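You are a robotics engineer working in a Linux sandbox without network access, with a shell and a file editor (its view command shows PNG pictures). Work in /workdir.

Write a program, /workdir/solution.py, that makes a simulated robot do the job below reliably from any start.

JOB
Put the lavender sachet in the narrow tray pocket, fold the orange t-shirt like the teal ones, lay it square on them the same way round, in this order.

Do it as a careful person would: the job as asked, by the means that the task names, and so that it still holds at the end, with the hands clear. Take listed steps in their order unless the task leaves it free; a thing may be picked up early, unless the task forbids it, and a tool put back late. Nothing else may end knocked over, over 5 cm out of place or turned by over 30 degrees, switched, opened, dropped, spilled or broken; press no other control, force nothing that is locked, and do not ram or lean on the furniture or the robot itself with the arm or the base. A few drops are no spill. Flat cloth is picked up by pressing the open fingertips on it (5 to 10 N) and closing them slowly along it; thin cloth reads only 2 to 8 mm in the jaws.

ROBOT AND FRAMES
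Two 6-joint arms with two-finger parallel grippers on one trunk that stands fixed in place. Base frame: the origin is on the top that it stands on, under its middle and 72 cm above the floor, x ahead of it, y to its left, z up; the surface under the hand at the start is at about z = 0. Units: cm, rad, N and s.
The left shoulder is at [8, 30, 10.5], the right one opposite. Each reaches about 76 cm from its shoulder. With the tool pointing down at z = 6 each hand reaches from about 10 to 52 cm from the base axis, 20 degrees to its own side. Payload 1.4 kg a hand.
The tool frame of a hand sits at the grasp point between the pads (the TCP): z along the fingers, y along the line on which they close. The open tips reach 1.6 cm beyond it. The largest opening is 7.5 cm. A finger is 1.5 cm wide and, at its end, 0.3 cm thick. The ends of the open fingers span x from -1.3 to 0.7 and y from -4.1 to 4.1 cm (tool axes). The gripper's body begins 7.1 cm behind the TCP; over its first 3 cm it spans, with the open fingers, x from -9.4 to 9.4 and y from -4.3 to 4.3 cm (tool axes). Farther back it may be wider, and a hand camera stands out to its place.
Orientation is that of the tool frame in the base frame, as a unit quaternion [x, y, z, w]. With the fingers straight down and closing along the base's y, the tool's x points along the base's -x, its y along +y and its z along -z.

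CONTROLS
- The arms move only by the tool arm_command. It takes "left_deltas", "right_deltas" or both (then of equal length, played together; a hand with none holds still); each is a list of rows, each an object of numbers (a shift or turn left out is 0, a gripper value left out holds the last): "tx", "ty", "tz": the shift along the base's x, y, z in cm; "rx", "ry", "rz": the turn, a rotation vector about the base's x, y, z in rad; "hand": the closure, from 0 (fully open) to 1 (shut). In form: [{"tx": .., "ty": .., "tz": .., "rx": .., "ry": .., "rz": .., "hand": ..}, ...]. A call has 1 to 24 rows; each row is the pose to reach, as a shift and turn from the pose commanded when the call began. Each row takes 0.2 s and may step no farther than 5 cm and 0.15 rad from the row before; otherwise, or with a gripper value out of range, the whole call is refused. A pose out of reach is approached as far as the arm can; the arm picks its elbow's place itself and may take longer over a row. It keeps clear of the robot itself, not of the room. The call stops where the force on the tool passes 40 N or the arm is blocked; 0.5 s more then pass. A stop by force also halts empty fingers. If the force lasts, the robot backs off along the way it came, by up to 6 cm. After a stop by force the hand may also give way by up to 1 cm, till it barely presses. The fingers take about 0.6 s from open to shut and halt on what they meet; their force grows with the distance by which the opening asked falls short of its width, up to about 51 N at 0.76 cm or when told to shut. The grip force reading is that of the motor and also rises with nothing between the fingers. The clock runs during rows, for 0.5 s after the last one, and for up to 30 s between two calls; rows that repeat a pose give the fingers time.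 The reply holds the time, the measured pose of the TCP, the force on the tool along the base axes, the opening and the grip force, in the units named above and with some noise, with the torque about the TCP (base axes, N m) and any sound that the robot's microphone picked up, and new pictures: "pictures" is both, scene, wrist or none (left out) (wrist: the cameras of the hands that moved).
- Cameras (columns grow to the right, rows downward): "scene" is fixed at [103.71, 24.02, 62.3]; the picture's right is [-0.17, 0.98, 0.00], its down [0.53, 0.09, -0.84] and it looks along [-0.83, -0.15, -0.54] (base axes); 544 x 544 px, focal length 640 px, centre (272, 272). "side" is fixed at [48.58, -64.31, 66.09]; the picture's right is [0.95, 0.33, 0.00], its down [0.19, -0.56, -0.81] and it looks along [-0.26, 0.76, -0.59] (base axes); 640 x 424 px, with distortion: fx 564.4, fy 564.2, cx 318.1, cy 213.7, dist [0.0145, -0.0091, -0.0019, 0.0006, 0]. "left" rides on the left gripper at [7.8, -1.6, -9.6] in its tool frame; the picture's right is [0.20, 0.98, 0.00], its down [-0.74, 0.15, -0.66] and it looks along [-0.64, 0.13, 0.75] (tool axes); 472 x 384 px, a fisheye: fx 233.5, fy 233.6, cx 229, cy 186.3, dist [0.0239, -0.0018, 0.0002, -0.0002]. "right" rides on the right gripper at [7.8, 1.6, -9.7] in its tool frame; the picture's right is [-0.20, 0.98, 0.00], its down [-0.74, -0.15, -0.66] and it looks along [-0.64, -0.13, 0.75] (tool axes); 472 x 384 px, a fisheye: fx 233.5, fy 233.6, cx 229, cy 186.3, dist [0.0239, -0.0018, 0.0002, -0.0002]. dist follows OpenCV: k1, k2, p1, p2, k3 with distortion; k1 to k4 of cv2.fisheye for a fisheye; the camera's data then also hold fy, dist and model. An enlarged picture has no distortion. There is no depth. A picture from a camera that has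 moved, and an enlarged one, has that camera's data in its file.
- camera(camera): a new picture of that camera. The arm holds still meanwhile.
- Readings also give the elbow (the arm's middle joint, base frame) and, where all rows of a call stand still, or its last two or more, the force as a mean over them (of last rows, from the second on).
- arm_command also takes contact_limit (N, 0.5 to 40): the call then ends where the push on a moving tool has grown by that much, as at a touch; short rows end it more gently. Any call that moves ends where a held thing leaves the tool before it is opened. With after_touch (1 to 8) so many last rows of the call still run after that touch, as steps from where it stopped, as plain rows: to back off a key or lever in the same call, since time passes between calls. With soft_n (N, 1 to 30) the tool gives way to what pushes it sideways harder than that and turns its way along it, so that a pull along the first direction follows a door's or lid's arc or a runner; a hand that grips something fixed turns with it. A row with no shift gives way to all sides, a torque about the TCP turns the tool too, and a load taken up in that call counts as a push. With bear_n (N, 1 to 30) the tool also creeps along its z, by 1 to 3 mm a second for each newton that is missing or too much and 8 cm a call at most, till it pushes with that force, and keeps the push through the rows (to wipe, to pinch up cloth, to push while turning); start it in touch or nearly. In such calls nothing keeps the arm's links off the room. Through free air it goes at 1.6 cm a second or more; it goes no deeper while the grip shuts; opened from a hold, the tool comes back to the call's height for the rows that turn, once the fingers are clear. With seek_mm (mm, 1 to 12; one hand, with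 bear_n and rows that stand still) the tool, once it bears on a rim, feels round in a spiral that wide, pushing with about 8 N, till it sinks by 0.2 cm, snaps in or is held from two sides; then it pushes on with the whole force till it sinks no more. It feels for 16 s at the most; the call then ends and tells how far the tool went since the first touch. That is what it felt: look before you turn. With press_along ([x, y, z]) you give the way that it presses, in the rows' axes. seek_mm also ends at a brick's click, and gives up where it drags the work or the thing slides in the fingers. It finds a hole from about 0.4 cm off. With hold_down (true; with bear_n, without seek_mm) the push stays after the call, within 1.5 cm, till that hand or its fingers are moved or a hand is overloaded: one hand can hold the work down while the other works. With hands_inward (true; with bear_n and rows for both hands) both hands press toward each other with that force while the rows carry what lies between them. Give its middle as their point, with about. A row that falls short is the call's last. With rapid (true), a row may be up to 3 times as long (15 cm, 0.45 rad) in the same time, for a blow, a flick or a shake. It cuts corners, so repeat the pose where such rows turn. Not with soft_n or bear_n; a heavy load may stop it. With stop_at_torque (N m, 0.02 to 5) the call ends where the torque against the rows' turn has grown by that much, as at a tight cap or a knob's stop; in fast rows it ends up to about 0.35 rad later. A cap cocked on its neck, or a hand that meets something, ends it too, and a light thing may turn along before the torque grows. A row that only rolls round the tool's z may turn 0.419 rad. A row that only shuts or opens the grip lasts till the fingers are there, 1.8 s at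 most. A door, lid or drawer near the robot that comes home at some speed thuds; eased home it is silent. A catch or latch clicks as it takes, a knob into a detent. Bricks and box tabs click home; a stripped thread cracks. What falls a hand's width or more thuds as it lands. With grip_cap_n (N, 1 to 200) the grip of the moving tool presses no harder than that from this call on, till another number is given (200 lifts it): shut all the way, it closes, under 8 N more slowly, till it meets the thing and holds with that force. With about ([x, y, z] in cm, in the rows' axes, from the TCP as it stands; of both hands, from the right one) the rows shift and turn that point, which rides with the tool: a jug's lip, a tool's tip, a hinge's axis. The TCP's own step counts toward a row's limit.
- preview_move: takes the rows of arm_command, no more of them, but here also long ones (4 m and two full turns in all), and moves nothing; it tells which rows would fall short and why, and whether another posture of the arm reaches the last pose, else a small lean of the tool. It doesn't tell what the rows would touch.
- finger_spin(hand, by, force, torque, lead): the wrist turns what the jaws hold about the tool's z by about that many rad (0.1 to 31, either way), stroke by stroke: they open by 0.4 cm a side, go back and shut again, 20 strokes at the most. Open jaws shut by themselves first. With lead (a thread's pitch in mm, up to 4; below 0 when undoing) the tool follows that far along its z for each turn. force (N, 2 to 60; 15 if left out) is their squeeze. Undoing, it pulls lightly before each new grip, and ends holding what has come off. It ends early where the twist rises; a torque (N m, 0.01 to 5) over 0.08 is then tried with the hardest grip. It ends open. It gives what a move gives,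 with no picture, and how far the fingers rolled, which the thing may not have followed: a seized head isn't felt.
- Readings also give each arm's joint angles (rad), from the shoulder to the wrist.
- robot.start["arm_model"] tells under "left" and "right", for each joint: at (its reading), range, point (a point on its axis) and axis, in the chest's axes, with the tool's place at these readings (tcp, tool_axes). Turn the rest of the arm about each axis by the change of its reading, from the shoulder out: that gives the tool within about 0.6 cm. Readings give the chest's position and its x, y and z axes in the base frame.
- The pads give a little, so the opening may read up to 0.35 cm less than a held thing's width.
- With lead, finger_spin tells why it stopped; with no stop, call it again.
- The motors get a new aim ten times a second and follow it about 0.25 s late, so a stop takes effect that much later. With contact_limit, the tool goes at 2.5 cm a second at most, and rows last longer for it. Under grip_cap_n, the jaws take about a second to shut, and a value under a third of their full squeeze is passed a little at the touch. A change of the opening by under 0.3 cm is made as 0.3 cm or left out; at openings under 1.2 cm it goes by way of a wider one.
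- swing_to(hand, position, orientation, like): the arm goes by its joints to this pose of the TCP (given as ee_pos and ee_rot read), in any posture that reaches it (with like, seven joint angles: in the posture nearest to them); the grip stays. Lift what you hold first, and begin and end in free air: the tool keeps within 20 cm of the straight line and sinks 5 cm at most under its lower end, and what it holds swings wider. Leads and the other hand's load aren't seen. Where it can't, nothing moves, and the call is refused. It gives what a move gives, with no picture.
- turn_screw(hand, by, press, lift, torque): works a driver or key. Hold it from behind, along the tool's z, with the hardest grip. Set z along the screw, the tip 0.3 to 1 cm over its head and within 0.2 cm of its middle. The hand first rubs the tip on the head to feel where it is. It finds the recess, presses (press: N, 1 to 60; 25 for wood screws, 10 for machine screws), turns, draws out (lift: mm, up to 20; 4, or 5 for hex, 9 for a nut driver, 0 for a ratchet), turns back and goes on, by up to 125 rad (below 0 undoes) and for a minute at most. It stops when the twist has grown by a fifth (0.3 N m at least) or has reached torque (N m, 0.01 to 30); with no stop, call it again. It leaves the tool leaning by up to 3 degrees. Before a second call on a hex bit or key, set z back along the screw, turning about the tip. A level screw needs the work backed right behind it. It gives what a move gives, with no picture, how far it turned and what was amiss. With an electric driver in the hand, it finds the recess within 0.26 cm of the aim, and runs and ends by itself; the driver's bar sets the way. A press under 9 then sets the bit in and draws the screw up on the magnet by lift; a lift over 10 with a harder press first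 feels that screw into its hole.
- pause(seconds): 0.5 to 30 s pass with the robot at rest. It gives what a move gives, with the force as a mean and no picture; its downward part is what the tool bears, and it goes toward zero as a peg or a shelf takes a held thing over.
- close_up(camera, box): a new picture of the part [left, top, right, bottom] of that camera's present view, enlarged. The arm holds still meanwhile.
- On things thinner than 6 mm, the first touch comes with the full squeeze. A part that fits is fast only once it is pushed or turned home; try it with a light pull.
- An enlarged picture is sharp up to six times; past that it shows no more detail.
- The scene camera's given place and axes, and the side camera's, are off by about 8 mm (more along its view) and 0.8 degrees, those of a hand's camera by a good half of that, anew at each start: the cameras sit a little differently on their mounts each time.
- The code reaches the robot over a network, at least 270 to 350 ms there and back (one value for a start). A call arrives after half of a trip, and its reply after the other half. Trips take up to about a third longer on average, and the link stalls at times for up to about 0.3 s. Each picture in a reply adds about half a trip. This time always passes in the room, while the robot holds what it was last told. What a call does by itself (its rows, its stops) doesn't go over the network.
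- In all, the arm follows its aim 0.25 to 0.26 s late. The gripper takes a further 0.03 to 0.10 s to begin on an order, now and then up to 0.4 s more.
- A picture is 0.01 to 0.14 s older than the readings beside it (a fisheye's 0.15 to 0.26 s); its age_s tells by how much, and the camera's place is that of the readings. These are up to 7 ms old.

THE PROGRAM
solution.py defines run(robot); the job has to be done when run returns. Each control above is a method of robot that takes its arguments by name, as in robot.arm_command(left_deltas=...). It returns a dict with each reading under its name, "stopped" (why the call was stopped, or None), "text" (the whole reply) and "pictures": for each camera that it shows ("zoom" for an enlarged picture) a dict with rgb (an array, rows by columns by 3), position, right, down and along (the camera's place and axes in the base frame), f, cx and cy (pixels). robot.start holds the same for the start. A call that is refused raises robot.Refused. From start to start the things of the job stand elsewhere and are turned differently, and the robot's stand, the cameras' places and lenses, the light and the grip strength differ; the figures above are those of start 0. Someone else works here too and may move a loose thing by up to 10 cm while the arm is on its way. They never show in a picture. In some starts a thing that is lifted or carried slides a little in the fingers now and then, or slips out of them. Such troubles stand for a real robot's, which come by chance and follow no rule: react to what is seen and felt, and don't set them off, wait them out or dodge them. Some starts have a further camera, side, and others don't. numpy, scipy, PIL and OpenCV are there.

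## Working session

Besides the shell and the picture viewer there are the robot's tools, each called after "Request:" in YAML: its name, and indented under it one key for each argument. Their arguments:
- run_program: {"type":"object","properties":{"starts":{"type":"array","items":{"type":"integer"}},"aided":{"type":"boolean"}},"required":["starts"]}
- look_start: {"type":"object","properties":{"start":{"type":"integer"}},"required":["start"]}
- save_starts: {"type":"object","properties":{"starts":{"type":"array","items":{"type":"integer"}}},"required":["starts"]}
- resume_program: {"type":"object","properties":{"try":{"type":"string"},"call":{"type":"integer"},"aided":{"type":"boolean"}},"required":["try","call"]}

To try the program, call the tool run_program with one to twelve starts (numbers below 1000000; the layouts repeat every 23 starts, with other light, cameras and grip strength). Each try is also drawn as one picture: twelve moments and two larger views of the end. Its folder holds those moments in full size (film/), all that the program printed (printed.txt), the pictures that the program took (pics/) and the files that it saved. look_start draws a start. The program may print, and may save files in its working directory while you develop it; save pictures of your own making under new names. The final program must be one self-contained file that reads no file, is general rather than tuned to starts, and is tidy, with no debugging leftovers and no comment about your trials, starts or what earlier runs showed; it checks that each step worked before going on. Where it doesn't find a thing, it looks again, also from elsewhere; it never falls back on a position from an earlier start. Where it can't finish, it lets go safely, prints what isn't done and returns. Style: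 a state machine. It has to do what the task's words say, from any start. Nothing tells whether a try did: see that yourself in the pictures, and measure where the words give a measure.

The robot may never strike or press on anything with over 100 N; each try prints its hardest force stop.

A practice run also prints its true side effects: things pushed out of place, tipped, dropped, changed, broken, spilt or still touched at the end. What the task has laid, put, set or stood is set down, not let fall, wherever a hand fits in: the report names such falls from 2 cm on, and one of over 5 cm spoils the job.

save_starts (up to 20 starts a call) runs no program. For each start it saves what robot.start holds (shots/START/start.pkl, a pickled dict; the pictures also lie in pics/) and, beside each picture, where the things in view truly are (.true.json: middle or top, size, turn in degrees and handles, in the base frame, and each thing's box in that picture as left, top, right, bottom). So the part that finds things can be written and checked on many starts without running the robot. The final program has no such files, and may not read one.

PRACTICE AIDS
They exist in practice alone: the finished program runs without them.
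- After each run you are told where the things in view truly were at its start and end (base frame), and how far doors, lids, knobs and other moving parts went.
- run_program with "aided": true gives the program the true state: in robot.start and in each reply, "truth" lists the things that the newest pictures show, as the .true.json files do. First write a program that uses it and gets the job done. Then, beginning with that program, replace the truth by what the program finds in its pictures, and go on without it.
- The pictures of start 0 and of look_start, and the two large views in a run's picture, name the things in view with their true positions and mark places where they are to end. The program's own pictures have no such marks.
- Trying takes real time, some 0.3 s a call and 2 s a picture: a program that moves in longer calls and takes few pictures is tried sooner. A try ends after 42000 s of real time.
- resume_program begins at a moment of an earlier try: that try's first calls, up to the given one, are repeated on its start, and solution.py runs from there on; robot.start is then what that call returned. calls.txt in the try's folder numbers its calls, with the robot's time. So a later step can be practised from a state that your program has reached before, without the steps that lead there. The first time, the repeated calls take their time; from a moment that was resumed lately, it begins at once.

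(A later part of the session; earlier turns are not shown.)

```bash
cd /workdir && cat src/c_see.py
```

```text
# ---------------------------------------------------------------- vision

SCALE = 5
CORNER = np.array([0.0, -60.0])
GRID = CORNER + np.moveaxis(np.mgrid[:76 * SCALE, :124 * SCALE], 0, -1) / SCALE


def project(picture, points):
    """Pixels of base-frame points."""
    d = (points - picture['position']).astype(np.float32)
    x, y, z = (d @ np.float32(picture[axis]) for axis in ('right', 'down', 'along'))
    if picture.get('model') == 'fisheye':
        r, k = np.hypot(x, y), picture['dist']
        t = np.arctan2(r, z)
        scale = t * (1 + k[0] * t ** 2 + k[1] * t ** 4) / np.maximum(r, 1e-6)
    else:
        scale = 1 / np.maximum(z, 1e-3)
    return np.stack([picture['cx'] + picture['f'] * scale * x, picture['cy'] + picture['f'] * scale * y], -1).astype(np.float32)


def disc(radius):
    return cv2.getStructuringElement(cv2.MORPH_ELLIPSE, (2 * radius + 1,) * 2)


def opened(mask, radius):
    return cv2.morphologyEx(mask.astype(np.uint8), cv2.MORPH_OPEN, disc(radius)) > 0


def closed(mask, radius):
    return cv2.morphologyEx(mask.astype(np.uint8), cv2.MORPH_CLOSE, disc(radius)) > 0


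def grown(mask, radius):
    return cv2.dilate(mask.astype(np.uint8), disc(radius)) > 0


def largest(mask):
    count, labels, sizes, _ = cv2.connectedComponentsWithStats(mask.astype(np.uint8))
    return labels == 1 + sizes[1:, cv2.CC_STAT_AREA].argmax() if count > 1 else np.zeros(mask.shape, bool)


def area(mask):
    return mask.sum() / SCALE ** 2


def cells(mask, z):
    """The base-frame points of a mask's cells at height z; None for no mask."""
    return None if mask is None else np.insert(GRID[mask], 2, z, 1)


def sample(values, frame, s, t):
    """Values of the grid at places in a frame."""
    indices = (frame.point(s[..., None], t[..., None]) - CORNER) * SCALE
    return cv2.remap(np.float32(values), np.float32(indices[..., ::-1]), None, cv2.INTER_LINEAR)


def mount_error(picture, p, R, opening):
    """How far a hand's camera sits from its reading, in tool axes, judged by the fingertips. None if they don't show."""
    depth, across = np.mgrid[-30:31, -20:21] * 0.05
    width, weight = 0.14 + 0.27 * np.maximum(depth, 0), 1 / (0.6 + abs(depth))
    finger = weight * ((depth > 0) & (abs(across) < width - 0.05))
    around = weight * ((depth > -0.45) & (abs(across) < width + 0.4) & ((depth < -0.05) | (abs(across) > width + 0.05)))
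    wedge = np.float32(around / around.sum() - finger / finger.sum())
    brightness = np.log(np.float32(picture['rgb'][..., 0]) + 25)
    camera = R.T @ (picture['position'] - p)
    z, y = np.mgrid[3.6:-4:-0.05, -3:3:0.05]
    normal, offset, inner = 0.02 * np.eye(3), np.zeros(3), np.s_[:-35, 22:-22]
    for side in (-1, 1):
        tip = np.array([0.3, side * (opening / 2 + 0.2), 0.0])
        plane = tip + np.stack([0 * z, y, z], -1)
        patch = cv2.remap(brightness, project(picture, p + plane @ R.T), None, cv2.INTER_LINEAR)
        score = cv2.filter2D(patch, -1, wedge)[inner]
        best = np.unravel_index(score.argmax(), score.shape)
        if score[best] < 0.25:
            return None
        ray = unit(plane[inner][best] - camera)
        across_ray = np.eye(3) - np.outer(ray, ray)
        normal, offset = normal + across_ray, offset + across_ray @ (tip - camera)
    error = np.linalg.solve(normal, offset)
    return error if norm(error) < 2.5 else None


class View:
    """A picture redrawn from above on the level plane at height z. A hand's view is truest under its fingertips."""

    def __init__(self, picture, z, fingertips=None):
        self.camera, self.z = picture['position'], z
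        pixels = project(picture, np.dstack([GRID, np.full(GRID.shape[:2], z)]))
        self.seen = ((pixels > 1) & (pixels < np.array(picture['rgb'].shape[1::-1]) - 2)).all(-1)
        self.distance = np.full(GRID.shape[:2], 15.0)
        if fingertips is not None:
            self.distance = norm(GRID - fingertips[:2])
            self.seen &= self.distance < 30
        if picture.get('model') == 'fisheye':
            self.seen &= norm(pixels - [picture['cx'], picture['cy']]) < 1.05 * picture['f']
        smooth = cv2.GaussianBlur(np.float32(picture['rgb']) / 255, (0, 0), 0.7)
        self.rgb = cv2.remap(smooth, pixels, None, cv2.INTER_LINEAR)
        self.light, self.red, self.yellow = np.moveaxis(cv2.cvtColor(self.rgb, cv2.COLOR_RGB2Lab), -1, 0)
        self.warm = self.seen & (self.yellow > 6) & (self.light > 20) & (self.red > -10)

    def glare(self, where):
        """The share of a part of the view that is too bright for the camera."""
        part = self.warm & where
        return np.mean(self.rgb[part, 0] > 0.99) if part.any() else 0.0

    def patch(self, colour, least_area):
        """The largest patch in which `colour` is positive, or None."""
        mask = largest(closed(opened(self.seen & (colour > 0), 1), 5))
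        return ndimage.binary_fill_holes(mask) if area(mask) > least_area else None

    def sachet(self):
        """Frame along the lavender sachet, or None."""
        wood = np.median(self.yellow[self.warm]) if self.warm.any() else 20.0
        purple = np.minimum(self.red - 5, 0.5 * self.red - self.yellow - 12)
        core = self.patch(purple, 5)
        if core is None:
            return None
        cool = np.minimum(0.3 * (wood - 20), 3) + 0.3 * self.red - self.yellow
        lit = grown(core, 12) & (self.light > 0.5 * np.median(self.light[core]))
        mask = self.patch(np.where(lit, np.minimum(cool, self.red - 2), -1), 12)
        if mask is None or area(mask) > 60:
            return None
        centre, (a, b), degrees = cv2.minAreaRect(np.float32(GRID[opened(mask, 2)]))
        return Frame(centre, heading(math.radians(degrees + 90 * (a < b))))

    def pile(self):
        """Frame at the middle of the teal pile's far edge, pointing away from the robot, or None."""
        mask = self.patch(-self.red - 0.2 * self.yellow - 7, 80)
        if mask is None:
            return None
        points = GRID[mask]
        cut = grown(~self.seen, 2)[mask]
        frame = Frame(points.mean(0), [1, 0])
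        for _ in range(3):
            s, t = frame.s(points), frame.t(points)
            far = np.median([s[abs(t - lane) < 0.3].max(initial=-99) for lane in np.arange(-4, 4.1, 0.5)])
            rows = [(row - far, abs(s - row) < 0.25) for row in far - np.arange(3.5, 20.0, 0.5)]
            middles = [(row, (t[on].max() + t[on].min()) / 2) for row, on in rows
                       if on.any() and not cut[on].any() and np.ptp(t[on]) > 14]
            if len(middles) < 8:
                return None
            slope, offset = np.polyfit(*np.transpose(middles), 1)
            frame = Frame(frame.point(far, offset), frame.along + slope * frame.across)
        return frame

    def pocket(self, guess):
        """Frame across the tray's pocket, fitted to its two long walls, or None. Their tops are lighter than their insides."""
        s, t = np.mgrid[-6:6.01:0.1, -9:9.01:0.4]
        light = np.where(self.seen, np.log(self.light + 8), np.nan)
        width, best, found = 58, 0.1, None
        shifts = s[width // 2 + 2:-width // 2 - 2, 0]
        for swerve in np.arange(-0.15, 0.151, 0.01):
            frame = Frame(guess.origin, guess.along + swerve * guess.across)
            patch = sample(light, frame, s, t)
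            rise = np.nan_to_num(np.clip(patch[4:] - patch[:-4], -0.15, 0.15)).mean(1)
            near, far = -rise[:-width], rise[width:]
            score = np.minimum(near + far, 3 * np.minimum(near, far) + 0.05) * (abs(shifts) < 2.2)
            if score.max() > best:
                best, found = score.max(), Frame(frame.point(shifts[score.argmax()]), frame.along)
        return found

    def table_edge(self, y):
        """The x at which the table top ends around this y, or else the farthest x in sight."""
        strip = abs(GRID[0, :, 1] - y) < 14
        light, seen = np.log(self.light[:, strip] + 5), self.seen[:, strip]
        for row in range(47 * SCALE, len(GRID) - SCALE):
            columns = seen[row + SCALE]
            if columns.sum() < 3 * SCALE:
                break
            before, after = np.median(light[row - 6:row, columns], 0), light[row + 1:row + SCALE, columns].max(0)
            if np.median(before - after) > 0.1:
                break
        return GRID[row, 0, 0]

    def shirt(self, table):
        """Mask of the orange shirt, or None if it can't be told from the wood. `table` masks the open table."""
        if area(self.warm & table) < 60:
            return None
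        bright = np.percentile(self.light[self.warm & table], 70)
        clipped = np.clip(2 * self.glare(table) - 0.7, 0, 1)
        tone = cv2.GaussianBlur((1 - 0.8 * clipped) * self.red + (0.15 + 0.65 * clipped) * self.yellow, (0, 0), 0.8)
        values = tone[self.warm & table & (self.light > 0.65 * bright)]
        wood, orange = np.percentile(values, [8, 98])
        for _ in range(6):
            limit = wood + max(0.42 * (orange - wood), 5.5)
            if area(values > limit) < 8:
                return None
            wood, orange = np.median(values[values <= limit]), np.median(values[values > limit])
        limit += 0.22 * clipped * (orange - wood)
        sure = opened(self.warm & (self.light > np.where(table, 0.25, 0.72) * bright) & (tone > limit), 1)
        sure &= largest(grown(sure & table, 6)) | ~table
        # Glare gives cloth and wood the same colour; there the cloth's shadow line decides.
        glare = self.rgb[..., 0] > 0.955 * np.percentile(self.rgb[..., 0][self.warm], 99.8)
        doubtful = grown(sure, 2) | (self.warm & grown(glare, 2) & grown(sure, 18))
        markers = np.where(sure, 2, np.where(doubtful, 0, 1)).astype(np.int32)
        cv2.watershed((self.rgb * 255).astype(np.uint8), markers)
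        return ndimage.binary_fill_holes(largest(opened(closed(markers == 2, 2), 2)))


class Outline:
    """The shirt's outline, pieced together from the views taken since it was last touched."""

    def __init__(self):
        self.cloth, self.seen = np.zeros((2, *GRID.shape[:2]), bool)
        self.distance = np.full(GRID.shape[:2], np.inf)

    def add(self, view, table):
        cloth = view.shirt(table)
        if cloth is None:
            return
        known = cloth | (view.seen & ~grown(table & opened(~view.warm, 2), 2))
        self.seen |= view.seen
        better = known & (view.distance <= self.distance)
        self.cloth[better], self.distance[better] = cloth[better], view.distance[better]

    def rim(self, wanted):
        """The best seen of the outline's points for which `wanted` holds."""
        bare = ~self.cloth & np.isfinite(self.distance)
        rim = largest(opened(self.cloth, 2)) & grown(opened(bare, 2), 2)
        points, distance = GRID[rim], self.distance[rim]
        keep = wanted(points)
        return points[keep & (distance < distance[keep].min() + 9)] if keep.any() else points[keep]

    def corner(self, outward, near, radius):
        """The point within `radius` of `near` that lies farthest outward, or None."""
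        points = self.rim(lambda p: norm(p - near) < radius)
        if len(points) < 10:
            return None
        reach = points @ outward
        return points[reach > reach.max() - 0.25].mean(0)

    def edge(self, near, outward, reach=5.0, half=1.5):
        """Where the line through `near` leaves the cloth in the direction `outward`, or None."""
        frame = Frame(near, outward)
        points = self.rim(lambda p: frame.covers(p, (2 * reach, 2 * half)))
        lane = np.floor(frame.t(points) * 2.5)
        outermost = [frame.s(points[lane == i]).max() for i in np.unique(lane)]
        return frame.point(np.median(outermost)) if len(outermost) >= 2.5 * half else None

    def middle(self, near=None, radius=4.0):
        """The middle of the cloth, or of its part around `near`."""
        points = GRID[largest(self.cloth)]
        if near is not None:
            points = points[norm(points - near) < radius]
        return points.mean(0) if len(points) else None


class Eyes:
    """Gives views from the newest pictures, with the cameras' places corrected by what has been seen."""

    def __init__(self, arms):
        self.arms, self.mount_errors, self.sightings = arms, {hand: [] for hand in HANDS}, []
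        # Seen from the side or from behind, the arms hide the work, so the other fixed camera may be the better one.
        askew = {name: abs(angle(-self.picture(name)['along'])) + handicap
                 for name, handicap in (('scene', 0.0), ('side', 0.5)) if name in arms.reading['pictures']}
        self.fixed = min(askew, key=askew.get)
        self.fixed_position, self.correction = self.picture(self.fixed)['position'], np.eye(3)
        for hand in HANDS:
            self.note_mount(hand)

    def picture(self, camera, points=None):
        """A camera's picture since the last move; with points, an enlarged one of them, exposed for that part alone."""
        robot, pictures, key = self.arms.robot, self.arms.reading['pictures'], camera if points is None else (camera, 'enlarged')
        if key not in pictures and points is None:
            pictures[key] = robot.camera(camera=camera)['pictures'][camera]
        elif key not in pictures:
            whole = self.picture(camera)
            pixels, size = project(whole, points), np.array(whole['rgb'].shape[1::-1])
            box = *np.clip(pixels.min(0), 0, size - 61), *np.clip(pixels.max(0), 60, size - 1)
            pictures[key] = robot.close_up(camera=camera, box=[int(v) for v in box])['pictures']['zoom']
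        return pictures[key] | {name: np.array(pictures[key][name], float) for name in ('position', 'right', 'down', 'along')}

    def forget(self):
        self.arms.reading['pictures'] = {}

    def note_mount(self, hand):
        error = mount_error(self.picture(hand), *self.arms.pose(hand), self.arms.width(hand)) if self.arms.jaws[hand] > 2 else None
        if error is not None:
            self.mount_errors[hand].append(error)

    def hand(self, hand, z, part=None):
        """The view from a hand, or an enlarged one of the part of the table that `part` masks."""
        if part is None:
            self.note_mount(hand)
        picture, (p, R) = self.picture(hand, cells(part, z)), self.arms.pose(hand)
        picture['position'] += R @ np.median(self.mount_errors[hand] or [np.zeros(3)], 0) - droop(hand, p) * UP
        return View(picture, z, p)

    def scene_turn(self):
        """The small turn of the fixed camera that best explains where the hands found what it showed."""
        seen, found, weights = zip(*self.sightings, *((axis, axis, 0.15) for axis in np.eye(3)))
        return Rotation.align_vectors(found, seen, weights)[0].as_matrix()

    def scene(self, z, part=None):
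        """The view from the fixed camera, or an enlarged one of the part of the table that `part` masks."""
        self.correction = self.scene_turn()
        points = None if part is None else self.fixed_position + (cells(part, z) - self.fixed_position) @ self.correction
        picture = self.picture(self.fixed, points)
        return View(picture | {axis: self.correction @ picture[axis] for axis in ('right', 'down', 'along')}, z)

    def calibrate(self, seen, found, z, weight=1.0):
        """Takes a point at height z as the fixed camera last showed it and as a hand's camera found it."""
        seen, found = (at(xy, z) - self.fixed_position for xy in (seen, found))
        if norm(seen - found) < 7.0:
            self.sightings.append((unit(seen @ self.correction), unit(found), weight))
```

```bash
cd /workdir && sed -n 1,340p src/d_job.py
```

```text
# ---------------------------------------------------------------- handling cloth

PILE, TRAY, POCKET_FLOOR = (22.9, 18.9, 4.8), (33.6, 24.0, 2.4), 0.6
SHIRT_LENGTH, COLLAR = 42.8, 5.3
HOVER, THINNEST_HOLD, FIRM_HOLD, ALL_LAYERS = 4.8, 0.08, 0.13, 0.45
AHEAD = np.array([1.0, 0.0])


def first_workable(plan, choices):
    """The first of several choices for which `plan` finds a way."""
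    for choice in choices[:-1]:
        try:
            plan(choice)
            return choice
        except Trouble:
            continue
    return choices[-1]


class Grip:
    """A corner or edge of the shirt and the way to take it: the inner finger lands `bite` from it, along `inward`.

    While the jaws shut, the hand's dip grows by `rock`, which keeps the outer finger down at the cloth's edge.
    """

    def __init__(self, point, outward, inward, corner=False, offset=0.0, bite=3.3, opening=4.0, doubt=4.0, rock=0.0, **attitude):
        self.point, self.outward, self.inward = point, unit(outward), unit(inward)
        self.corner, self.offset, self.bite, self.opening, self.doubt, self.rock = corner, offset, bite, opening, doubt, rock
        self.attitudes = attitudes(self.inward, **attitude)

    def inside(self, depth):
        return self.point + self.offset + depth * self.inward

    def middle(self):
        return self.inside(self.bite - self.opening / 2)

    def find(self, outline, reach):
        if self.corner:
            return outline.corner(self.outward, self.point, reach)
        return outline.edge(self.point, self.outward, reach)


class Handling:
    """Looking at the shirt, taking hold of it and letting it go."""

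    def __init__(self, robot):
        self.arms = Arms(robot)
        self.eyes = Eyes(self.arms)
        self.lane, self.table = 0.0, None

    def outline(self, *views):
        outline = Outline()
        for view in views:
            outline.add(view, self.table)
        return outline

    def parked(self, hand):
        p = [26, self.lane + SIDE[hand] * 26, 19]
        return To(p, tool(0.3 * azimuth(hand, p)))

    def park(self):
        """Takes the hands out of the fixed camera's view of the work."""
        step = {hand: self.parked(hand) for hand in HANDS}
        if any(norm(step[hand].p - self.arms.aim[hand][0]) > 0.1 for hand in HANDS):
            self.arms.move(step)

    def tour(self, z):
        """Views of the table from the hands, one place after another."""
        for hand, y in (('left', 40), ('left', 22), ('left', 4), ('right', -14), ('right', -32)):
            for x in (46, 32):
                self.arms.move({other: self.parked(other) for other in HANDS} | {hand: To([x, y, 15], tool(azimuth(hand, [x, y])), WIDE_OPEN)},
                               look=True)
                yield self.eyes.hand(hand, z)

    def search(self, name, find, z):
        """Looks with the hands for a thing that the fixed camera doesn't show."""
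        found = next(filter(None, map(find, self.tour(z))), None)
        if found is None:
            raise Trouble(f'the {name} is not in sight')
        return found

    def scene_outline(self, z):
        """The outline in the fixed camera's picture, sharpened by an enlarged one."""
        outline = self.outline(self.eyes.scene(z))
        if outline.cloth.any():
            outline.add(self.eyes.scene(z, grown(outline.cloth, 6 * SCALE)), self.table)
        return outline

    def hand_view(self, hand, near, z, radius=9):
        """The newest view from a hand; where glare hides the colours around `near`, an enlarged one of that part."""
        view, around = self.eyes.hand(hand, z), norm(GRID - near) < radius
        return view if view.glare(around) < 0.25 else self.eyes.hand(hand, z, around & view.seen)

    def overview(self, z=0.3):
        self.park()
        outline = self.scene_outline(z)
        if area(outline.cloth) < 100:
            outline = self.outline(*self.tour(z))
        if area(outline.cloth) < 100:
            raise Trouble('the shirt is not in sight')
        return outline

    def abreast(self, x, span, z, R=None, rows=1):
        """A step that holds the hands side by side over the lane."""
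        places = {hand: [x, self.lane + SIDE[hand] * span / 2, z] for hand in HANDS}
        return {hand: To(p, R[hand] if R else tool(azimuth(hand, p)), rows=rows) for hand, p in places.items()}

    def shifted(self, hands, level, up, jaws=None, rows=1):
        """A step that shifts hands from where they are now; `level` gives each hand's shift along the table."""
        return {hand: To(off_base(hand, self.arms.aim[hand][0] + at(level(hand), up)), None, jaws, rows) for hand in hands}

    def look_closely(self, hand, grip, z=0.2, farther=0.0):
        """Moves a grip to where the hand's camera sees it, if that is within its doubt or `farther` beyond."""
        reach, outline = grip.doubt + farther, self.outline(self.hand_view(hand, grip.point, z))
        found = grip.find(outline, reach + 1)
        if found is not None and norm(found - grip.point) < reach:
            grip.point = found
        return outline

    def pinch_attitudes(self, grips):
        return self.arms.choose({hand: ([at(grip.middle(), z) for z in (-0.5, HOVER)], *grip.attitudes) for hand, grip in grips.items()})

    def approach(self, step):
        """Comes down to a step from above, and takes pictures there."""
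        self.arms.move({hand: to._replace(p=off_base(hand, to.p + 3 * UP)) for hand, to in step.items()}, step, look=True)

    def pinch(self, grips, press=0.7):
        """Takes the grips, a dict by hand, pressing the open fingertips on the cloth and closing them along it.

        The hands' cameras correct the grips, and a hand that closes on nothing looks and tries again.
        """
        arms, R = self.arms, self.pinch_attitudes(grips)
        for hand, grip in grips.items():
            grip.inward = unit(R[hand][:2, 1] * np.sign(R[hand][:2, 1] @ grip.inward))
        empty = grips

        def step(z, opening=1.0, rows=1):
            return {hand: To(at(grip.middle(), z), lean(R[hand], grip.inward, -opening * grip.rock * (1 - attempt / 3)), opening * grip.opening, rows)
                    for hand, grip in empty.items()}

        for attempt in range(3):
            if attempt:
                arms.move(step(0.8, rows=4), step(HOVER), look=True)
            else:
                self.approach(step(HOVER))
            for hand, grip in empty.items():
                self.look_closely(hand, grip, farther=3.0 * attempt)
            self.shut(step(2.2, rows=2), step(-press, rows=3), step(-press - 0.1), step(-press - 0.4 - 0.3 * attempt, 0, 5), step(-0.9, 0, 2))
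            empty = {hand: grip for hand, grip in grips.items() if arms.width(hand) < FIRM_HOLD}
            if not empty:
                return
        raise Trouble('the fingers close on nothing')

    def shut(self, *steps):
        """Plays steps that end with shut jaws; cloth that escapes a finger on the way doesn't end them."""
        try:
            self.arms.move(*steps)
        except Slipped:
            self.arms.move(steps[-1], steps[-1])

    def gather(self, grips):
        """Takes a stack of layers by its sides: the inner fingers hold it down and the outer ones push its edges up to them.

        Returns the outlines that the hands saw just before.
        """
        arms, R = self.arms, self.pinch_attitudes(grips)

        def step(closure, z, rows=1):
            poses = {}
            for hand, grip in grips.items():
                opening, leant = (1 - closure) * grip.opening, lean(R[hand], grip.inward, closure * grip.rock)
                to_inner = leant[:, 1] * np.sign(leant[:2, 1] @ grip.inward) * opening / 2
                middle = grip.inside(grip.bite - 0.8 * closure) - to_inner[:2]
                poses[hand] = To(at(middle, z + abs(to_inner[2])), leant, opening, rows)
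            return poses

        self.approach(step(0, HOVER))
        outlines = [self.look_closely(hand, grip, 0.8) for hand, grip in grips.items()]
        self.shut(step(0, 2.5, 2), step(0, -0.4, 3), step(0, -0.5), step(0.5, -0.5, 4), step(1, -0.3, 4), step(1, -0.2, 2))
        if min(map(arms.width, grips)) < ALL_LAYERS:
            raise Trouble('the fingers missed some layers of the folded shirt')
        return outlines

    def swing_over(self, landings, count=6, stride=3.0):
        """Carries the hands in arcs to their landings, a dict of hand -> (position, orientation, height of the arc)."""
        steps = [{} for _ in range(count)]
        for hand, (p, R, height) in landings.items():
            start, R_start = at(self.arms.aim[hand][0], 0.2), self.arms.aim[hand][1]
            for step, f in zip(steps, np.arange(1, count + 1) / count):
                level = start + (p - start) * (1 - math.cos(f * math.pi)) / 2
                z = start[2] + f * (p[2] - start[2]) + height * math.sin(f * math.pi)
                step[hand] = To(at(level, z), turn(f * turn_between(R_start, R)) @ R_start)
        self.carry(*steps, stride=stride)

    def carry(self, *steps, **options):
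        """Moves with cloth in the hands, and checks that it stayed there."""
        holding = [hand for hand in HANDS if self.arms.jaws[hand] == 0]
        self.arms.move(*steps, **options)
        if any(self.arms.width(hand) < THINNEST_HOLD for hand in holding):
            raise Slipped('the cloth has left the fingers')

    def let_go(self, wipes):
        """Opens the hands and draws each along its wipe, which rolls out the pinched tuft, then lifts them."""
        def step(share, up, rows):
            return self.shifted(wipes, lambda hand: share * wipes[hand], up, 2.8, rows)

        self.arms.move(step(0.4, 0.1, 3), step(1.0, 0.3, 2), step(1.25, 7.0, 2))


# ---------------------------------------------------------------- the job

Part = namedtuple('Part', 'stations held unfolded widest crease ahead bite z')


class Job(Handling):
    """The state machine. Each state looks, checks what came before, acts, and returns the next state."""

    MOST_VISITS, MOST_TROUBLES, MOST_SPREADS = 12, 4, 4
    PARTS = (Part((4, 7), 7, 15.0, 12.0, 8.2, -0.7, 2.5, 1.9), Part((27, 30, 33), 30, 18.7, 12.0, 8.15, 1.1, 2.8, 1.7))

    def __init__(self, robot):
        super().__init__(robot)
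        self.pile = self.shirt = None
        self.table_edge = 0.0
        self.visits, self.troubles, self.folds = Counter(), Counter(), Counter()
        self.to_do = ['put the sachet in the pocket', 'fold the t-shirt', 'lay it on the pile']

    def run(self):
        state = self.survey
        while state and self.visits[state] < self.MOST_VISITS and self.troubles[state] < self.MOST_TROUBLES:
            self.visits[state] += 1
            try:
                state = state()
            except Trouble as trouble:
                print(f'{state.__name__}: {trouble}')
                self.troubles[state] += 1
                state = self.recover(state)
        self.release_all()
        print('Not done: ' + '; '.join(self.to_do) if self.to_do else 'Done.')

    def done(self, task):
        self.to_do = [other for other in self.to_do if task not in other]

    def recover(self, state):
        """Lets go, and goes back to the state that looks at how things lie now."""
        self.release_all()
        self.eyes.forget()
        return {self.spread_by_sleeves: self.take_first_sleeve, self.spread_by_hem: self.check_flat, self.check_flat: self.spread_by_hem,
                self.sight_shirt: self.fold_sides, self.fold_in_half: self.check_fold, self.stack: self.check_fold}.get(state, state)

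    def release_all(self):
        """Sets down what the hands hold and takes them out of the way."""
        arms = self.arms
        holding = [hand for hand in HANDS if arms.jaws[hand] < 2.5]
        try:
            if holding:
                too_near_tray = max(arms.aim[hand][0][1] for hand in holding) - self.lane - 12
                if too_near_tray > 0 and self.table is not None:
                    arms.move(self.shifted(holding, lambda hand: [0, -too_near_tray], 0))
                arms.move({hand: To(at(arms.aim[hand][0], 2 + arms.space.height(arms.aim[hand][0][:2]))) for hand in holding})
                self.let_go({hand: np.zeros(2) for hand in holding})
            self.park()
        except Trouble as trouble:
            print(f'letting go: {trouble}')

    # ---- the pile and the sachet

    def survey(self):
        self.find_pile()
        self.find_pocket()
        self.lane = float(np.clip(self.beside_pile(34), -17, 3))
        return self.stow_sachet

    def beside_pile(self, by):
        return self.pile.point(-8)[1] - by

    def find_pile(self):
        """Finds the pile and the way it is turned with the fixed camera, then its exact place with the left hand's camera."""
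        self.park()
        seen = self.eyes.scene(3.8).pile()
        self.set_pile(Frame(seen.point(-1.5), seen.along) if seen else self.search('teal pile', View.pile, 3.8))
        for _ in range(2):
            self.arms.move({'left': To(at(self.pile.point(-5), 9), tool(angle(self.pile.along)), WIDE_OPEN)}, look=True)
            close, tips = self.eyes.hand('left', 3.8).pile(), self.arms.pose('left')[0][:2]
            if close is None:
                raise Trouble("the teal pile doesn't show from close by")
            before, under_tips = self.pile, Frame(tips, self.pile.along)
            self.set_pile(Frame(under_tips.point(0.6 - close.s(tips), -0.3 - close.t(tips)), before.along))
            if norm(before.origin - self.pile.origin) < 2.5:
                break
        if seen:
            self.eyes.calibrate(seen.point(-1.5), self.pile.origin, 3.8)

    def set_pile(self, pile):
        """Takes the frame at the pile's far edge; the tray and its pocket lie around it."""
        self.pile = pile
        middle, tray = (Frame(pile.point(ahead - PILE[0] / 2), pile.along) for ahead in (0.0, 3.2))
        self.pocket = Frame(pile.point(4.95), pile.along)
        self.arms.space.blocks, self.arms.space.wall = [(tray, TRAY), (middle, PILE)], tray.origin[1] + 26
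        self.over_pile = middle.covers(GRID, PILE, 5.0)
        self.beside_tray = (GRID[..., 0] > 9) & (tray.t(GRID) < -13) & (tray.t(GRID) > -80)

    def find_pocket(self):
        """Looks down into the pocket, with the hand turned as it will be with the sachet."""
        place = self.pocket.origin
        self.arms.move({'left': To(at(place, 9), tool(self.sachet_yaw(place, self.pocket.across)), WIDE_OPEN)},
                       {'left': To(at(place, 6), rows=2)}, look=True)
        self.pocket = self.eyes.hand('left', TRAY[2]).pocket(self.pocket) or self.pocket

    def find_sachet(self):
        self.park()
        return self.eyes.scene(1.3).sachet() or self.search('sachet', View.sachet, 1.3)

    @staticmethod
    def sachet_yaw(xy, along):
        """The yaw at which the left hand closes across a sachet lying at xy."""
        return angle(along * np.sign(along @ heading(azimuth('left', xy) - 0.3)))

    def line_up(self, sachet):
        """Brings the left hand over the sachet, turned to close across it, and follows it if it lies elsewhere by now."""
        for _ in range(4):
            aimed, hover = sachet, 5.4 + self.arms.space.height(sachet.origin)
            self.arms.move({'left': To(at(aimed.origin, hover + 3), tool(self.sachet_yaw(aimed.origin, aimed.along)), WIDE_OPEN)},
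                           {'left': To(at(aimed.origin, hover), rows=2)}, look=True)
            sachet = self.eyes.hand('left', 1.4).sachet()
            if sachet is None:
                break
            if norm(sachet.origin - aimed.origin) < 1.4 and abs(sachet.along @ aimed.across) < 0.3:
                return sachet
        raise Trouble('the sachet is no longer where it was seen')

    def stow_sachet(self):
        arms, seen = self.arms, self.find_sachet()
        sachet = self.line_up(seen)
        if self.in_pocket(sachet):
            return self.sachet_stowed()
        if norm(sachet.origin - seen.origin) < 2.5:
            self.eyes.calibrate(seen.origin, sachet.origin, 1.3, weight=0.5)
```

```bash
cd /workdir && sed -n 341,670p src/d_job.py; cat dev/v029.py
```

```text
        arms.move({'left': To(at(sachet.origin, arms.aim['left'][0][2] - 1), rows=2)}, {'left': To(at(sachet.origin, 0.7), rows=5)})
        arms.move({'left': To(jaws=0)}, grip_cap_n=12)
        width = arms.width('left')
        if not 1.7 < width < 4.7:
            arms.move({'left': To(jaws=WIDE_OPEN, rows=3)}, {'left': To(at(sachet.origin, 9))})
            raise Trouble('the fingers missed the sachet')
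        gripped_at, final_yaw = np.clip(arms.pose('left')[0][2], 0.7, 1.5), self.sachet_yaw(self.pocket.origin, self.pocket.across)
        place, gate, high = self.pocket.origin, self.pocket.point(1.5, -11), gripped_at + 3.7
        arms.move({'left': To(at(sachet.origin, high), rows=2)}, {'left': To(at(gate, high), tool((angle(-arms.aim['left'][1][:, 0]) + final_yaw) / 2))},
                  {'left': To(at(place, high), tool(final_yaw))}, stride=3.0)
        # A hand that stops too high has met a wall of the pocket.
        for shift in (0.0, 0.7, -0.7, 1.4, -1.4, 0.0):
            place = self.pocket.point(shift)
            arms.move({'left': To(at(arms.aim['left'][0], high), rows=2)}, {'left': To(at(place, high), rows=2)},
                      {'left': To(at(place, 1.3), rows=5)}, {'left': To()})
            if arms.pose('left')[0][2] < max(gripped_at + POCKET_FLOOR, 1.7) + 0.55:
                break
        arms.move({'left': To(jaws=min(width + 1.3, 4.9), rows=3)}, {'left': To(at(place, 6.5), rows=4)}, {'left': To(jaws=WIDE_OPEN, rows=2)},
                  grip_cap_n=200, look=True)
        return self.check_sachet

    def in_pocket(self, sachet):
        return sachet is not None and self.pocket.covers(sachet.origin, (4.0, 16)) and abs(sachet.along @ self.pocket.along) < 0.45

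    def check_sachet(self):
        return self.sachet_stowed() if self.in_pocket(self.eyes.hand('left', 1.7).sachet()) else self.stow_sachet

    def sachet_stowed(self):
        self.done('sachet')
        self.park()
        self.find_table()
        return self.take_first_sleeve

    # ---- spreading the shirt

    def find_table(self):
        self.table_edge = self.eyes.scene(0.0).table_edge(self.lane) + 0.4
        self.table = self.beside_tray & (GRID[..., 0] < self.table_edge - 1.2)

    def take_first_sleeve(self):
        """Lifts the sleeve that sticks out of the heap toward the tray, which draws the other one out."""
        outline, outward = self.overview(), heading(1.9)
        corner = outline.corner(outward, outline.middle(), 25)
        if corner is None:
            raise Trouble('no sleeve shows')
        inward = unit(self.overview(4.0).middle() - corner) - outward
        self.pinch({'left': Grip(corner, heading(2.05), inward, corner=True, bite=3.5, doubt=6.0, turned=[-1])})
        y = np.clip(corner[1] + 21, self.lane + 14, self.lane + 22)
        self.carry(self.shifted(['left'], lambda hand: np.zeros(2), 5.4, rows=2), {'left': To([32, y - 5, 16.5], tool(-0.6))},
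                   {'left': To([33, y, 28.5], tool(-0.5))})
        return self.spread_by_sleeves

    def spread_by_sleeves(self):
        """Hangs the shirt between its sleeves and lays it down, the hem toward the robot."""
        around = self.arms.aim['left'][0][:2] - [3, 24]
        corner = self.scene_outline(0.3).corner(heading(-1.9), around, 11)
        if corner is None:
            raise Trouble("the second sleeve doesn't show")
        self.pinch({'right': Grip(corner, heading(-2.2), heading(0.8), corner=True, bite=3.4, turned=[1])})
        far = min(55, self.table_edge - 3.5)
        self.carry(self.shifted(['right'], lambda hand: np.zeros(2), 5.4, rows=2),
                   self.abreast(28, 34, 30.5), self.abreast(24, 41, 38.5, rows=4))
        self.carry(self.abreast(30, 41, 27.5), self.abreast(far - 12, 41, 12.5), self.abreast(far, 41, 2.0))
        self.let_go({hand: np.zeros(2) for hand in HANDS})
        return self.spread_by_hem

    @staticmethod
    def near_corners(outline):
        """The two corners of the shirt that are nearest the robot, and the frame between them."""
        frame = Frame(outline.middle(), AHEAD)
        for _ in range(2):
            corners = {hand: outline.corner(unit(SIDE[hand] * frame.across - 1.2 * frame.along), frame.origin, 40) for hand in HANDS}
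            if any(corner is None for corner in corners.values()) or norm(corners['left'] - corners['right']) < 9:
                raise Trouble("the hem's corners don't show")
            frame = Frame((corners['left'] + corners['right']) / 2, left_of(corners['right'] - corners['left']))
        return corners, frame

    @staticmethod
    def far_end(outline, frame):
        if not outline.cloth.any():
            raise Trouble("the collar doesn't show")
        return Frame(frame.point(frame.s(GRID[largest(outline.cloth)]).max() - 1), frame.along)

    def shows_collar(self, outline, frame):
        return outline.seen[self.far_end(outline, frame).covers(GRID, (3.5, 15))].all()

    def view_of_collar(self, far_end):
        hand = 'left' if self.lane > 0 else 'right'
        self.arms.move({OTHER[hand]: self.parked(OTHER[hand]), hand: To(at(far_end.origin, 6), tool(angle(far_end.along)), WIDE_OPEN)}, look=True)
        return self.hand_view(hand, far_end.origin, 0.3)

    def collar_points(self, outline, frame):
        """The two points of the collar, which reach farthest along the frame. A hand looks if they may be out of sight."""
        if not self.shows_collar(outline, frame):
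            outline.add(self.view_of_collar(self.far_end(outline, frame)), self.table)
        points = {hand: outline.corner(frame.along, self.far_end(outline, frame).point(0, SIDE[hand] * COLLAR), 4.5) for hand in HANDS}
        if any(point is None for point in points.values()):
            raise Trouble("the collar doesn't show")
        return points

    def measure(self, outline):
        """Sets the spread shirt's frame, from the middle of its hem toward its collar, and tells whether it lies flat."""
        _, hem = self.near_corners(outline)
        sides = [[outline.edge(hem.point(s, SIDE[hand] * 15), SIDE[hand] * hem.across, 6) for hand in HANDS] for s in range(6, 21, 3)]
        sides = np.array([pair for pair in sides if all(edge is not None for edge in pair)])
        if len(sides) < 2:
            raise Trouble("the shirt's sides don't show")
        waist, width = sides.mean((0, 1)), np.median(norm(sides[:, 0] - sides[:, 1]))
        collar = self.collar_points(outline, Frame(waist, hem.along))
        neck, spread = (collar['left'] + collar['right']) / 2, collar['left'] - collar['right']
        axis = Frame(waist, neck - waist)
        middle = axis.point(axis.s(hem.origin))
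        edge = outline.edge(middle, -axis.along, half=6)
        self.shirt = Frame(middle if edge is None else edge, axis.along)
        return width > 27.5 and self.shirt.s(neck) > 39.0 and abs(spread @ axis.along) < 2.6

    def spread_by_hem(self):
        """Hangs the shirt by the corners of its hem and draws it over the table's edge onto the table, the collar last."""
        corners, hem = self.near_corners(self.overview())
        grips = first_workable(self.pinch_attitudes, [
            {hand: Grip(corners[hand], SIDE[hand] * hem.across - hem.along, 0.5 * hem.along - SIDE[hand] * hem.across,
                        corner=True, offset=up * hem.along, doubt=6.0, turned=[SIDE[hand]]) for hand in HANDS} for up in (0.7, 2.0, 3.3, 4.6)])
        self.pinch(grips)
        for hand in HANDS:
            self.eyes.calibrate(corners[hand], grips[hand].point, 0.3)
        self.lane = max(self.lane, min(self.beside_pile(32.2), -9.0))
        up, span = norm(grips['left'].offset) - 0.7, 26.5
        last = self.table_edge - SHIRT_LENGTH
        near = max(np.clip(last - 1.7, 13.5, 17.0), min(clear_of_base(self.lane - 8, 12.5) + 5.6, last + 0.7), clear_of_base(self.lane - span / 2, 12.0)) + up
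        ends = self.abreast(near, span, 1.4)
        R = self.arms.choose({hand: ([np.array(ends[hand].p)], *attitudes(0.2 * AHEAD - [0, SIDE[hand]], turned=[SIDE[hand]], firm=0.3))
                              for hand in HANDS})

        def beyond_edge(by, z, rows=1):
            reach = min(farthest_x(hand, self.lane + SIDE[hand] * span / 2, z - up) for hand in HANDS)
            return self.abreast(min(self.table_edge + by, reach), span, z - up, rows=rows)

        self.carry(self.shifted(HANDS, lambda hand: 2 * hem.along, 6.4, rows=2), beyond_edge(-18, 28.5), beyond_edge(-1, 46),
                   beyond_edge(3.5, 44, 2), beyond_edge(4.5, 41.5, 2))
        self.carry(beyond_edge(0, 38.5, 2), self.abreast(near + 19, span, 17.3),
                   self.abreast(near + 6, span, 5.0, R), self.abreast(near, span, 1.4, R, rows=3))
        self.let_go({hand: np.zeros(2) for hand in HANDS})
        return self.check_flat

    def check_flat(self):
        flat = self.measure(self.overview())
        return self.sight_shirt if flat or self.visits[self.spread_by_hem] >= self.MOST_SPREADS else self.spread_by_hem

    def sight_shirt(self):
        """Lets the hands find the hem's corners and the collar's points, which sets the fixed camera right for the folding."""
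        outline, shirt = self.overview(), self.shirt
        corners = self.near_corners(outline)[0]
        places = {hand: off_base(hand, at(corners[hand] + 2 * shirt.along, 5.5)) for hand in HANDS}
        self.approach({hand: To(p, tool(azimuth(hand, p) + 0.9 * SIDE[hand]), WIDE_OPEN) for hand, p in places.items()})
        for hand, seen in corners.items():
            found = self.outline(self.hand_view(hand, seen, 0.3)).corner(unit(SIDE[hand] * shirt.across - 1.2 * shirt.along), seen, 6)
            if found is not None:
                self.eyes.calibrate(seen, found, 0.3, weight=4.0)
        if self.shows_collar(outline, shirt):
            seen = self.collar_points(outline, shirt)
            found = self.collar_points(self.outline(self.view_of_collar(self.far_end(outline, shirt))), shirt)
            for hand in HANDS:
                self.eyes.calibrate(seen[hand], found[hand], 0.3, weight=1.5)
        self.measure(self.overview())
        return self.fold_sides

    # ---- folding

    def half_width(self, outline, hand, stations):
        """How far the shirt reaches out on a hand's side, at most, at these distances from the hem."""
        outward = SIDE[hand] * self.shirt.across
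        edges = [outline.edge(self.shirt.point(s) + 15 * outward, outward, reach=11) for s in stations]
        return max((SIDE[hand] * self.shirt.t(edge) for edge in edges if edge is not None), default=None)

    def fold_sides(self):
        """Folds in the next part of a side that still reaches out too far."""
        outline = self.overview(0.8)
        for hand in HANDS:
            for part in self.PARTS:
                reach = self.half_width(outline, hand, part.stations)
                if (reach or part.unfolded * (not self.folds[hand, part])) > part.widest and self.folds[hand, part] < 2:
                    self.folds[hand, part] += 1
                    self.fold_part(hand, part, reach or part.unfolded)
                    return self.fold_sides
        return self.fold_in_half

    def fold_part(self, hand, part, reach):
        shirt, outward = self.shirt, SIDE[hand] * self.shirt.across
        grip = Grip(shirt.point(part.held) + reach * outward, outward, -outward, bite=part.bite, opening=part.bite + 0.8)
        self.pinch({hand: grip})
        held = grip.inside(grip.bite)
        crease = part.crease - 0.4 * np.clip(part.unfolded - 1.2 - reach, 0, 2.5)
        landing = held - 2 * max((held - shirt.origin) @ outward - crease, 1.5) * outward + part.ahead * shirt.along
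        height = max(3.2, 0.36 * norm(landing - grip.middle()))
        self.swing_over({hand: (at(landing, part.z), lean(self.arms.aim[hand][1], outward, 0.45), height)})
        self.let_go({hand: -2.5 * outward})

    OVERHANG, INNER, RELEASE, LEAN, ARC, PITCH = 5.9, 3.6, 2.0, 0.1, 10.0, 0.6

    def hem_middle(self, outline):
        """The middle of the hem, now that the sides are folded in."""
        shirt = self.shirt
        sides = [outline.edge(shirt.point(4.5, SIDE[hand] * 8), SIDE[hand] * shirt.across, half=2.5) for hand in HANDS]
        middle = shirt.origin if any(side is None for side in sides) else shirt.point(0, shirt.t(np.mean(sides, 0)))
        edge = outline.edge(middle, -shirt.along, half=5)
        return middle if edge is None else edge

    def shoulders(self, outline, collar):
        """For each hand the place on the shoulder's edge that lies just within the side's crease."""
        shirt, points = self.shirt, {}
        for hand, point in collar.items():
            outward = SIDE[hand] * shirt.across
            side = outline.edge(point + 3.2 * outward - 3.5 * shirt.along, outward, 4.5, 1.0)
            beside = 1.5 if side is None else np.clip((side - point) @ outward - 0.8, 0.0, 3.0)
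            points[hand] = point + beside * outward - (0.6 + 0.55 * beside) * shirt.along
        return points

    def fold_in_half(self):
        """Takes the shoulders, with the flaps on them, and lays the collar just beyond the hem."""
        hem, outline = self.hem_middle(self.overview(1.0)), self.overview(0.5)
        collar = self.collar_points(outline, self.shirt)
        neck = (collar['left'] + collar['right']) / 2
        shirt = self.shirt = Frame(hem, neck - hem)
        shoulders, back, outward = self.shoulders(outline, collar), -shirt.along, {hand: SIDE[hand] * shirt.across for hand in HANDS}
        grips = first_workable(self.pinch_attitudes, [
            {hand: Grip(shoulders[hand], shirt.along, back - 0.55 * outward[hand], offset=deeper * back, opening=4.6, doubt=2.5,
                        rock=0.8 * dip, dip=dip, tilt=0.4, turned=[SIDE[hand]]) for hand in HANDS}
            for dip, deeper in ((0.3, 0), (0.15, 0), (0.15, 1), (0.05, 1), (0.05, 2), (0.05, 3))])
        self.pinch(grips, press=1.3)
        below_neck = {hand: shirt.s(neck) - shirt.s(shoulders[hand]) + shirt.s(grip.point) - shirt.s(grip.inside(grip.bite))
                      for hand, grip in grips.items()}
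        landings = {hand: at(shirt.point(below_neck[hand] - self.OVERHANG, shirt.t(grips[hand].middle()) + 0.25 * SIDE[hand]), 3.0) for hand in HANDS}

        def landing_attitudes(wipes):
            return self.arms.choose({hand: ([p, p + at(2.6 * wipes[hand], 0.6), p + at(2 * shirt.along, 4)],
                                            *attitudes(wipes[hand], 0.4, -0.2, True, [SIDE[hand]])) for hand, p in landings.items()})

        def step(along_wipe, up):
            return self.shifted(HANDS, lambda hand: along_wipe * wipes[hand], up, 3.4, 3)

        wipes = first_workable(landing_attitudes, [{hand: size * unit(back + out * outward[hand]) for hand in HANDS}
                                                   for size in (1.0, 0.4) for out in (0.55, -0.2, -0.6)])
        R = landing_attitudes(wipes)
        self.swing_over({hand: (landings[hand], R[hand], self.ARC) for hand in HANDS}, count=8, stride=3.5)
        self.arms.move(step(0.8, 0.1), step(2.6, 0.6), step(3.0, 7.5))
        return self.check_fold

    @staticmethod
    def extents(frame, points):
        """The near, far, right and left bounds of points in a frame."""
        return (*np.percentile(frame.s(points), [0.5, 99]), *np.percentile(frame.t(points), [0.7, 99.3]))

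    def squared(self, frame, points):
        """The frame, turned a little so that its box around the points is smallest."""
        def turned(by):
            return Frame(frame.origin, heading(angle(frame.along) + by))

        def cost(by):
            return math.log(np.prod([np.ptp(np.percentile(v, [2, 98])) for v in (turned(by).s(points), turned(by).t(points))])) + 0.6 * by ** 2

        return turned(min(np.arange(-0.25, 0.251, 0.01), key=cost))

    def check_fold(self):
        """Turns the shirt's frame square to the folded shirt."""
        self.packet = GRID[largest(self.overview(1.3).cloth)]
        near, far, right, left = self.extents(self.shirt, self.packet)
        if far - near > 36:
            return self.fold_in_half
        if not 17 < far - near < 28:
            raise Trouble('the shirt is not folded in half')
        self.shirt = self.squared(self.shirt, self.packet)
        self.done('fold')
        return self.stack

    # ---- onto the pile

    def stack(self):
        """Lifts the folded shirt by the sides of its open end, lays it on the pile, the fold first, and draws it square."""
        self.find_pile()
        arms, shirt = self.arms, self.shirt
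        near, far = self.extents(shirt, self.packet)[:2]
        held = np.clip(near + 8.0, 3.5, 4.5) + 1.5 * self.troubles[self.stack]
        sides = self.extents(shirt, self.packet[abs(shirt.s(self.packet) - held) < 1.5])[:1:-1]
        bite = np.clip((sides[0] - sides[1]) / 2 - self.INNER, 4.0, 6.1)
        grips = {hand: Grip(shirt.point(held, t), SIDE[hand] * shirt.across, -SIDE[hand] * shirt.across, bite=bite, opening=bite + 1.4,
                            doubt=2.0, rock=0.25, dip=0.2, loose=True, turned=[SIDE[hand]], firm=2.0) for hand, t in zip(HANDS, sides)}
        close_views = [shirt.s(GRID[largest(outline.cloth)]) for outline in self.gather(grips) if area(outline.cloth) > 100]
        near = np.mean([near] + [np.clip(np.percentile(s, 0.3), near - 2, near + 2) for s in close_views])
        start = Frame((grips['left'].point + grips['right'].point) / 2, shirt.along)
        end = Frame(self.pile.point(held + 0.7 - (near + far + PILE[0]) / 2, -0.1), heading(angle(self.pile.along) - 0.02 - 0.0022 * self.pile.origin[1]))
        half_span = norm(grips['left'].point - grips['right'].point) / 2 - bite + 1.1
        hang, top = far - held, PILE[2]
        R_start = {hand: lean(arms.aim[hand][1], grip.inward, self.LEAN) for hand, grip in grips.items()}

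        def step(frame, s, z, rows=1, pitch=0.0):
            turned = turn(at(pitch * frame.across, 0)) @ turn([0, 0, angle(frame.along) - angle(start.along)])
            places = {hand: frame.point(s, SIDE[hand] * half_span) for hand in HANDS}
            return {hand: To(at(xy, z + droop(hand, xy)), turned @ R_start[hand], rows=rows) for hand, xy in places.items()}

        self.carry(step(start, 0.7, 4, 3), step(start, 0.3 * hang, 0.65 * hang), stride=3.0)
        self.carry(step(start, hang - 5, top + hang + 1.2), step(end, hang - 4.5, top + hang + 1.2), step(end, hang - 4.5, top + hang - 0.3, 3),
                   step(end, hang - 5.5, top + 0.7 * hang), step(end, 5, top + 6.3, 1, self.PITCH), step(end, 2.4, top + 4, 2, self.PITCH),
                   step(end, 0, top + self.RELEASE, 5, 0.35), stride=2.8)

        def withdrawn(out, up, rows):
            return {hand: To(arms.aim[hand][0] + at(SIDE[hand] * out * end.across, up), None, 3.0, rows) for hand in HANDS}

        arms.move(withdrawn(1.5, 0.6, 4), withdrawn(bite + 0.5, 2.2, 4), withdrawn(bite + 1.5, 8, 2))
        return self.check_stack

    def check_stack(self):
        """Looks down on the pile and compares the shirt's edges with the pile's."""
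        middle = Frame(self.pile.point(-PILE[0] / 2), self.pile.along)
        self.arms.move({'left': To(at(middle.point(0.5, -4), 15), tool(angle(middle.along) - 1.3), WIDE_OPEN), 'right': self.parked('right')},
                       look=True)
        cloth = self.hand_view('left', middle.origin, PILE[2] + 1.4, radius=15).shirt(self.table | middle.covers(GRID, PILE, 2.0))
        if cloth is not None and area(cloth) > 200:
            off = np.subtract(self.extents(middle, GRID[cloth]), np.outer(PILE[:2], [-0.5, 0.5]).ravel())
            if abs(off).max() < 3.0:
                self.done('pile')
        return None


def run(robot):
    Job(robot).run()

ORDER = [0, 1, 19, 9, 7, 21, 5, 2, 18, 13, 11, 12]
def variants(job, n):
    v = ORDER.index(n) if n in ORDER else n
    job.ARC = (9.0, 11.0)[v % 2]
    z = (1.9, 1.9, 2.5, 2.5)[v % 4]
    job.PARTS = (job.PARTS[0]._replace(z=z), job.PARTS[1]._replace(z=z + 0.1))
    log('VARIANT arc', job.ARC, 'z', z)
_move = Arms.move
def move(self, *steps, **k):
    job = DEV.get('job')
    _move(self, *steps, **k)
    if DEV.get('state') == 'fold_in_half' and len(steps) == 8:
        log('  LAND', *(f'{h[0]} {r1(self.aim[h][0])} {att(self.aim[h][1])}' for h in HANDS))
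Arms.move = move

_check_fold = Job.check_fold
def check_fold(self):
    state = _check_fold(self)
    if state == self.stack:
        DEV['tag'] = 'top'; self.arms.move({'left': To(at(self.shirt.point(9), 15), tool(angle(self.shirt.along) - 1.3), WIDE_OPEN)}, look=True); DEV['tag'] = None
    return state
Job.check_fold = check_fold

_check_stack = Job.check_stack
def check_stack(self):
    _check_stack(self); self.park()
    box = [at(self.pile.point(s, t), z) for s in (-26, 5) for t in (-13, 13) for z in (0, 8)]
    film(self, 'end', box, self.eyes.fixed)
    t, s, t0 = true('teal'), true('orange'), DEV['teal0']; f = Frame(t['centre'][:2], heading(math.radians(t['yaw'] - 90))); q = np.array(s['corners'] + [s['neck']])[:, :2]
    log('RESULT end', 's', r1(f.s(q)), 't', r1(f.t(q)), 'top', s['top_z'], 'teal', r1(np.array(t['centre']) - t0['centre'])[:2], round(t['yaw'] - t0['yaw']))
Job.check_stack = check_stack
DEV['retrace'] = ('check_stack', 'check_fold')
LIMIT = 330
```

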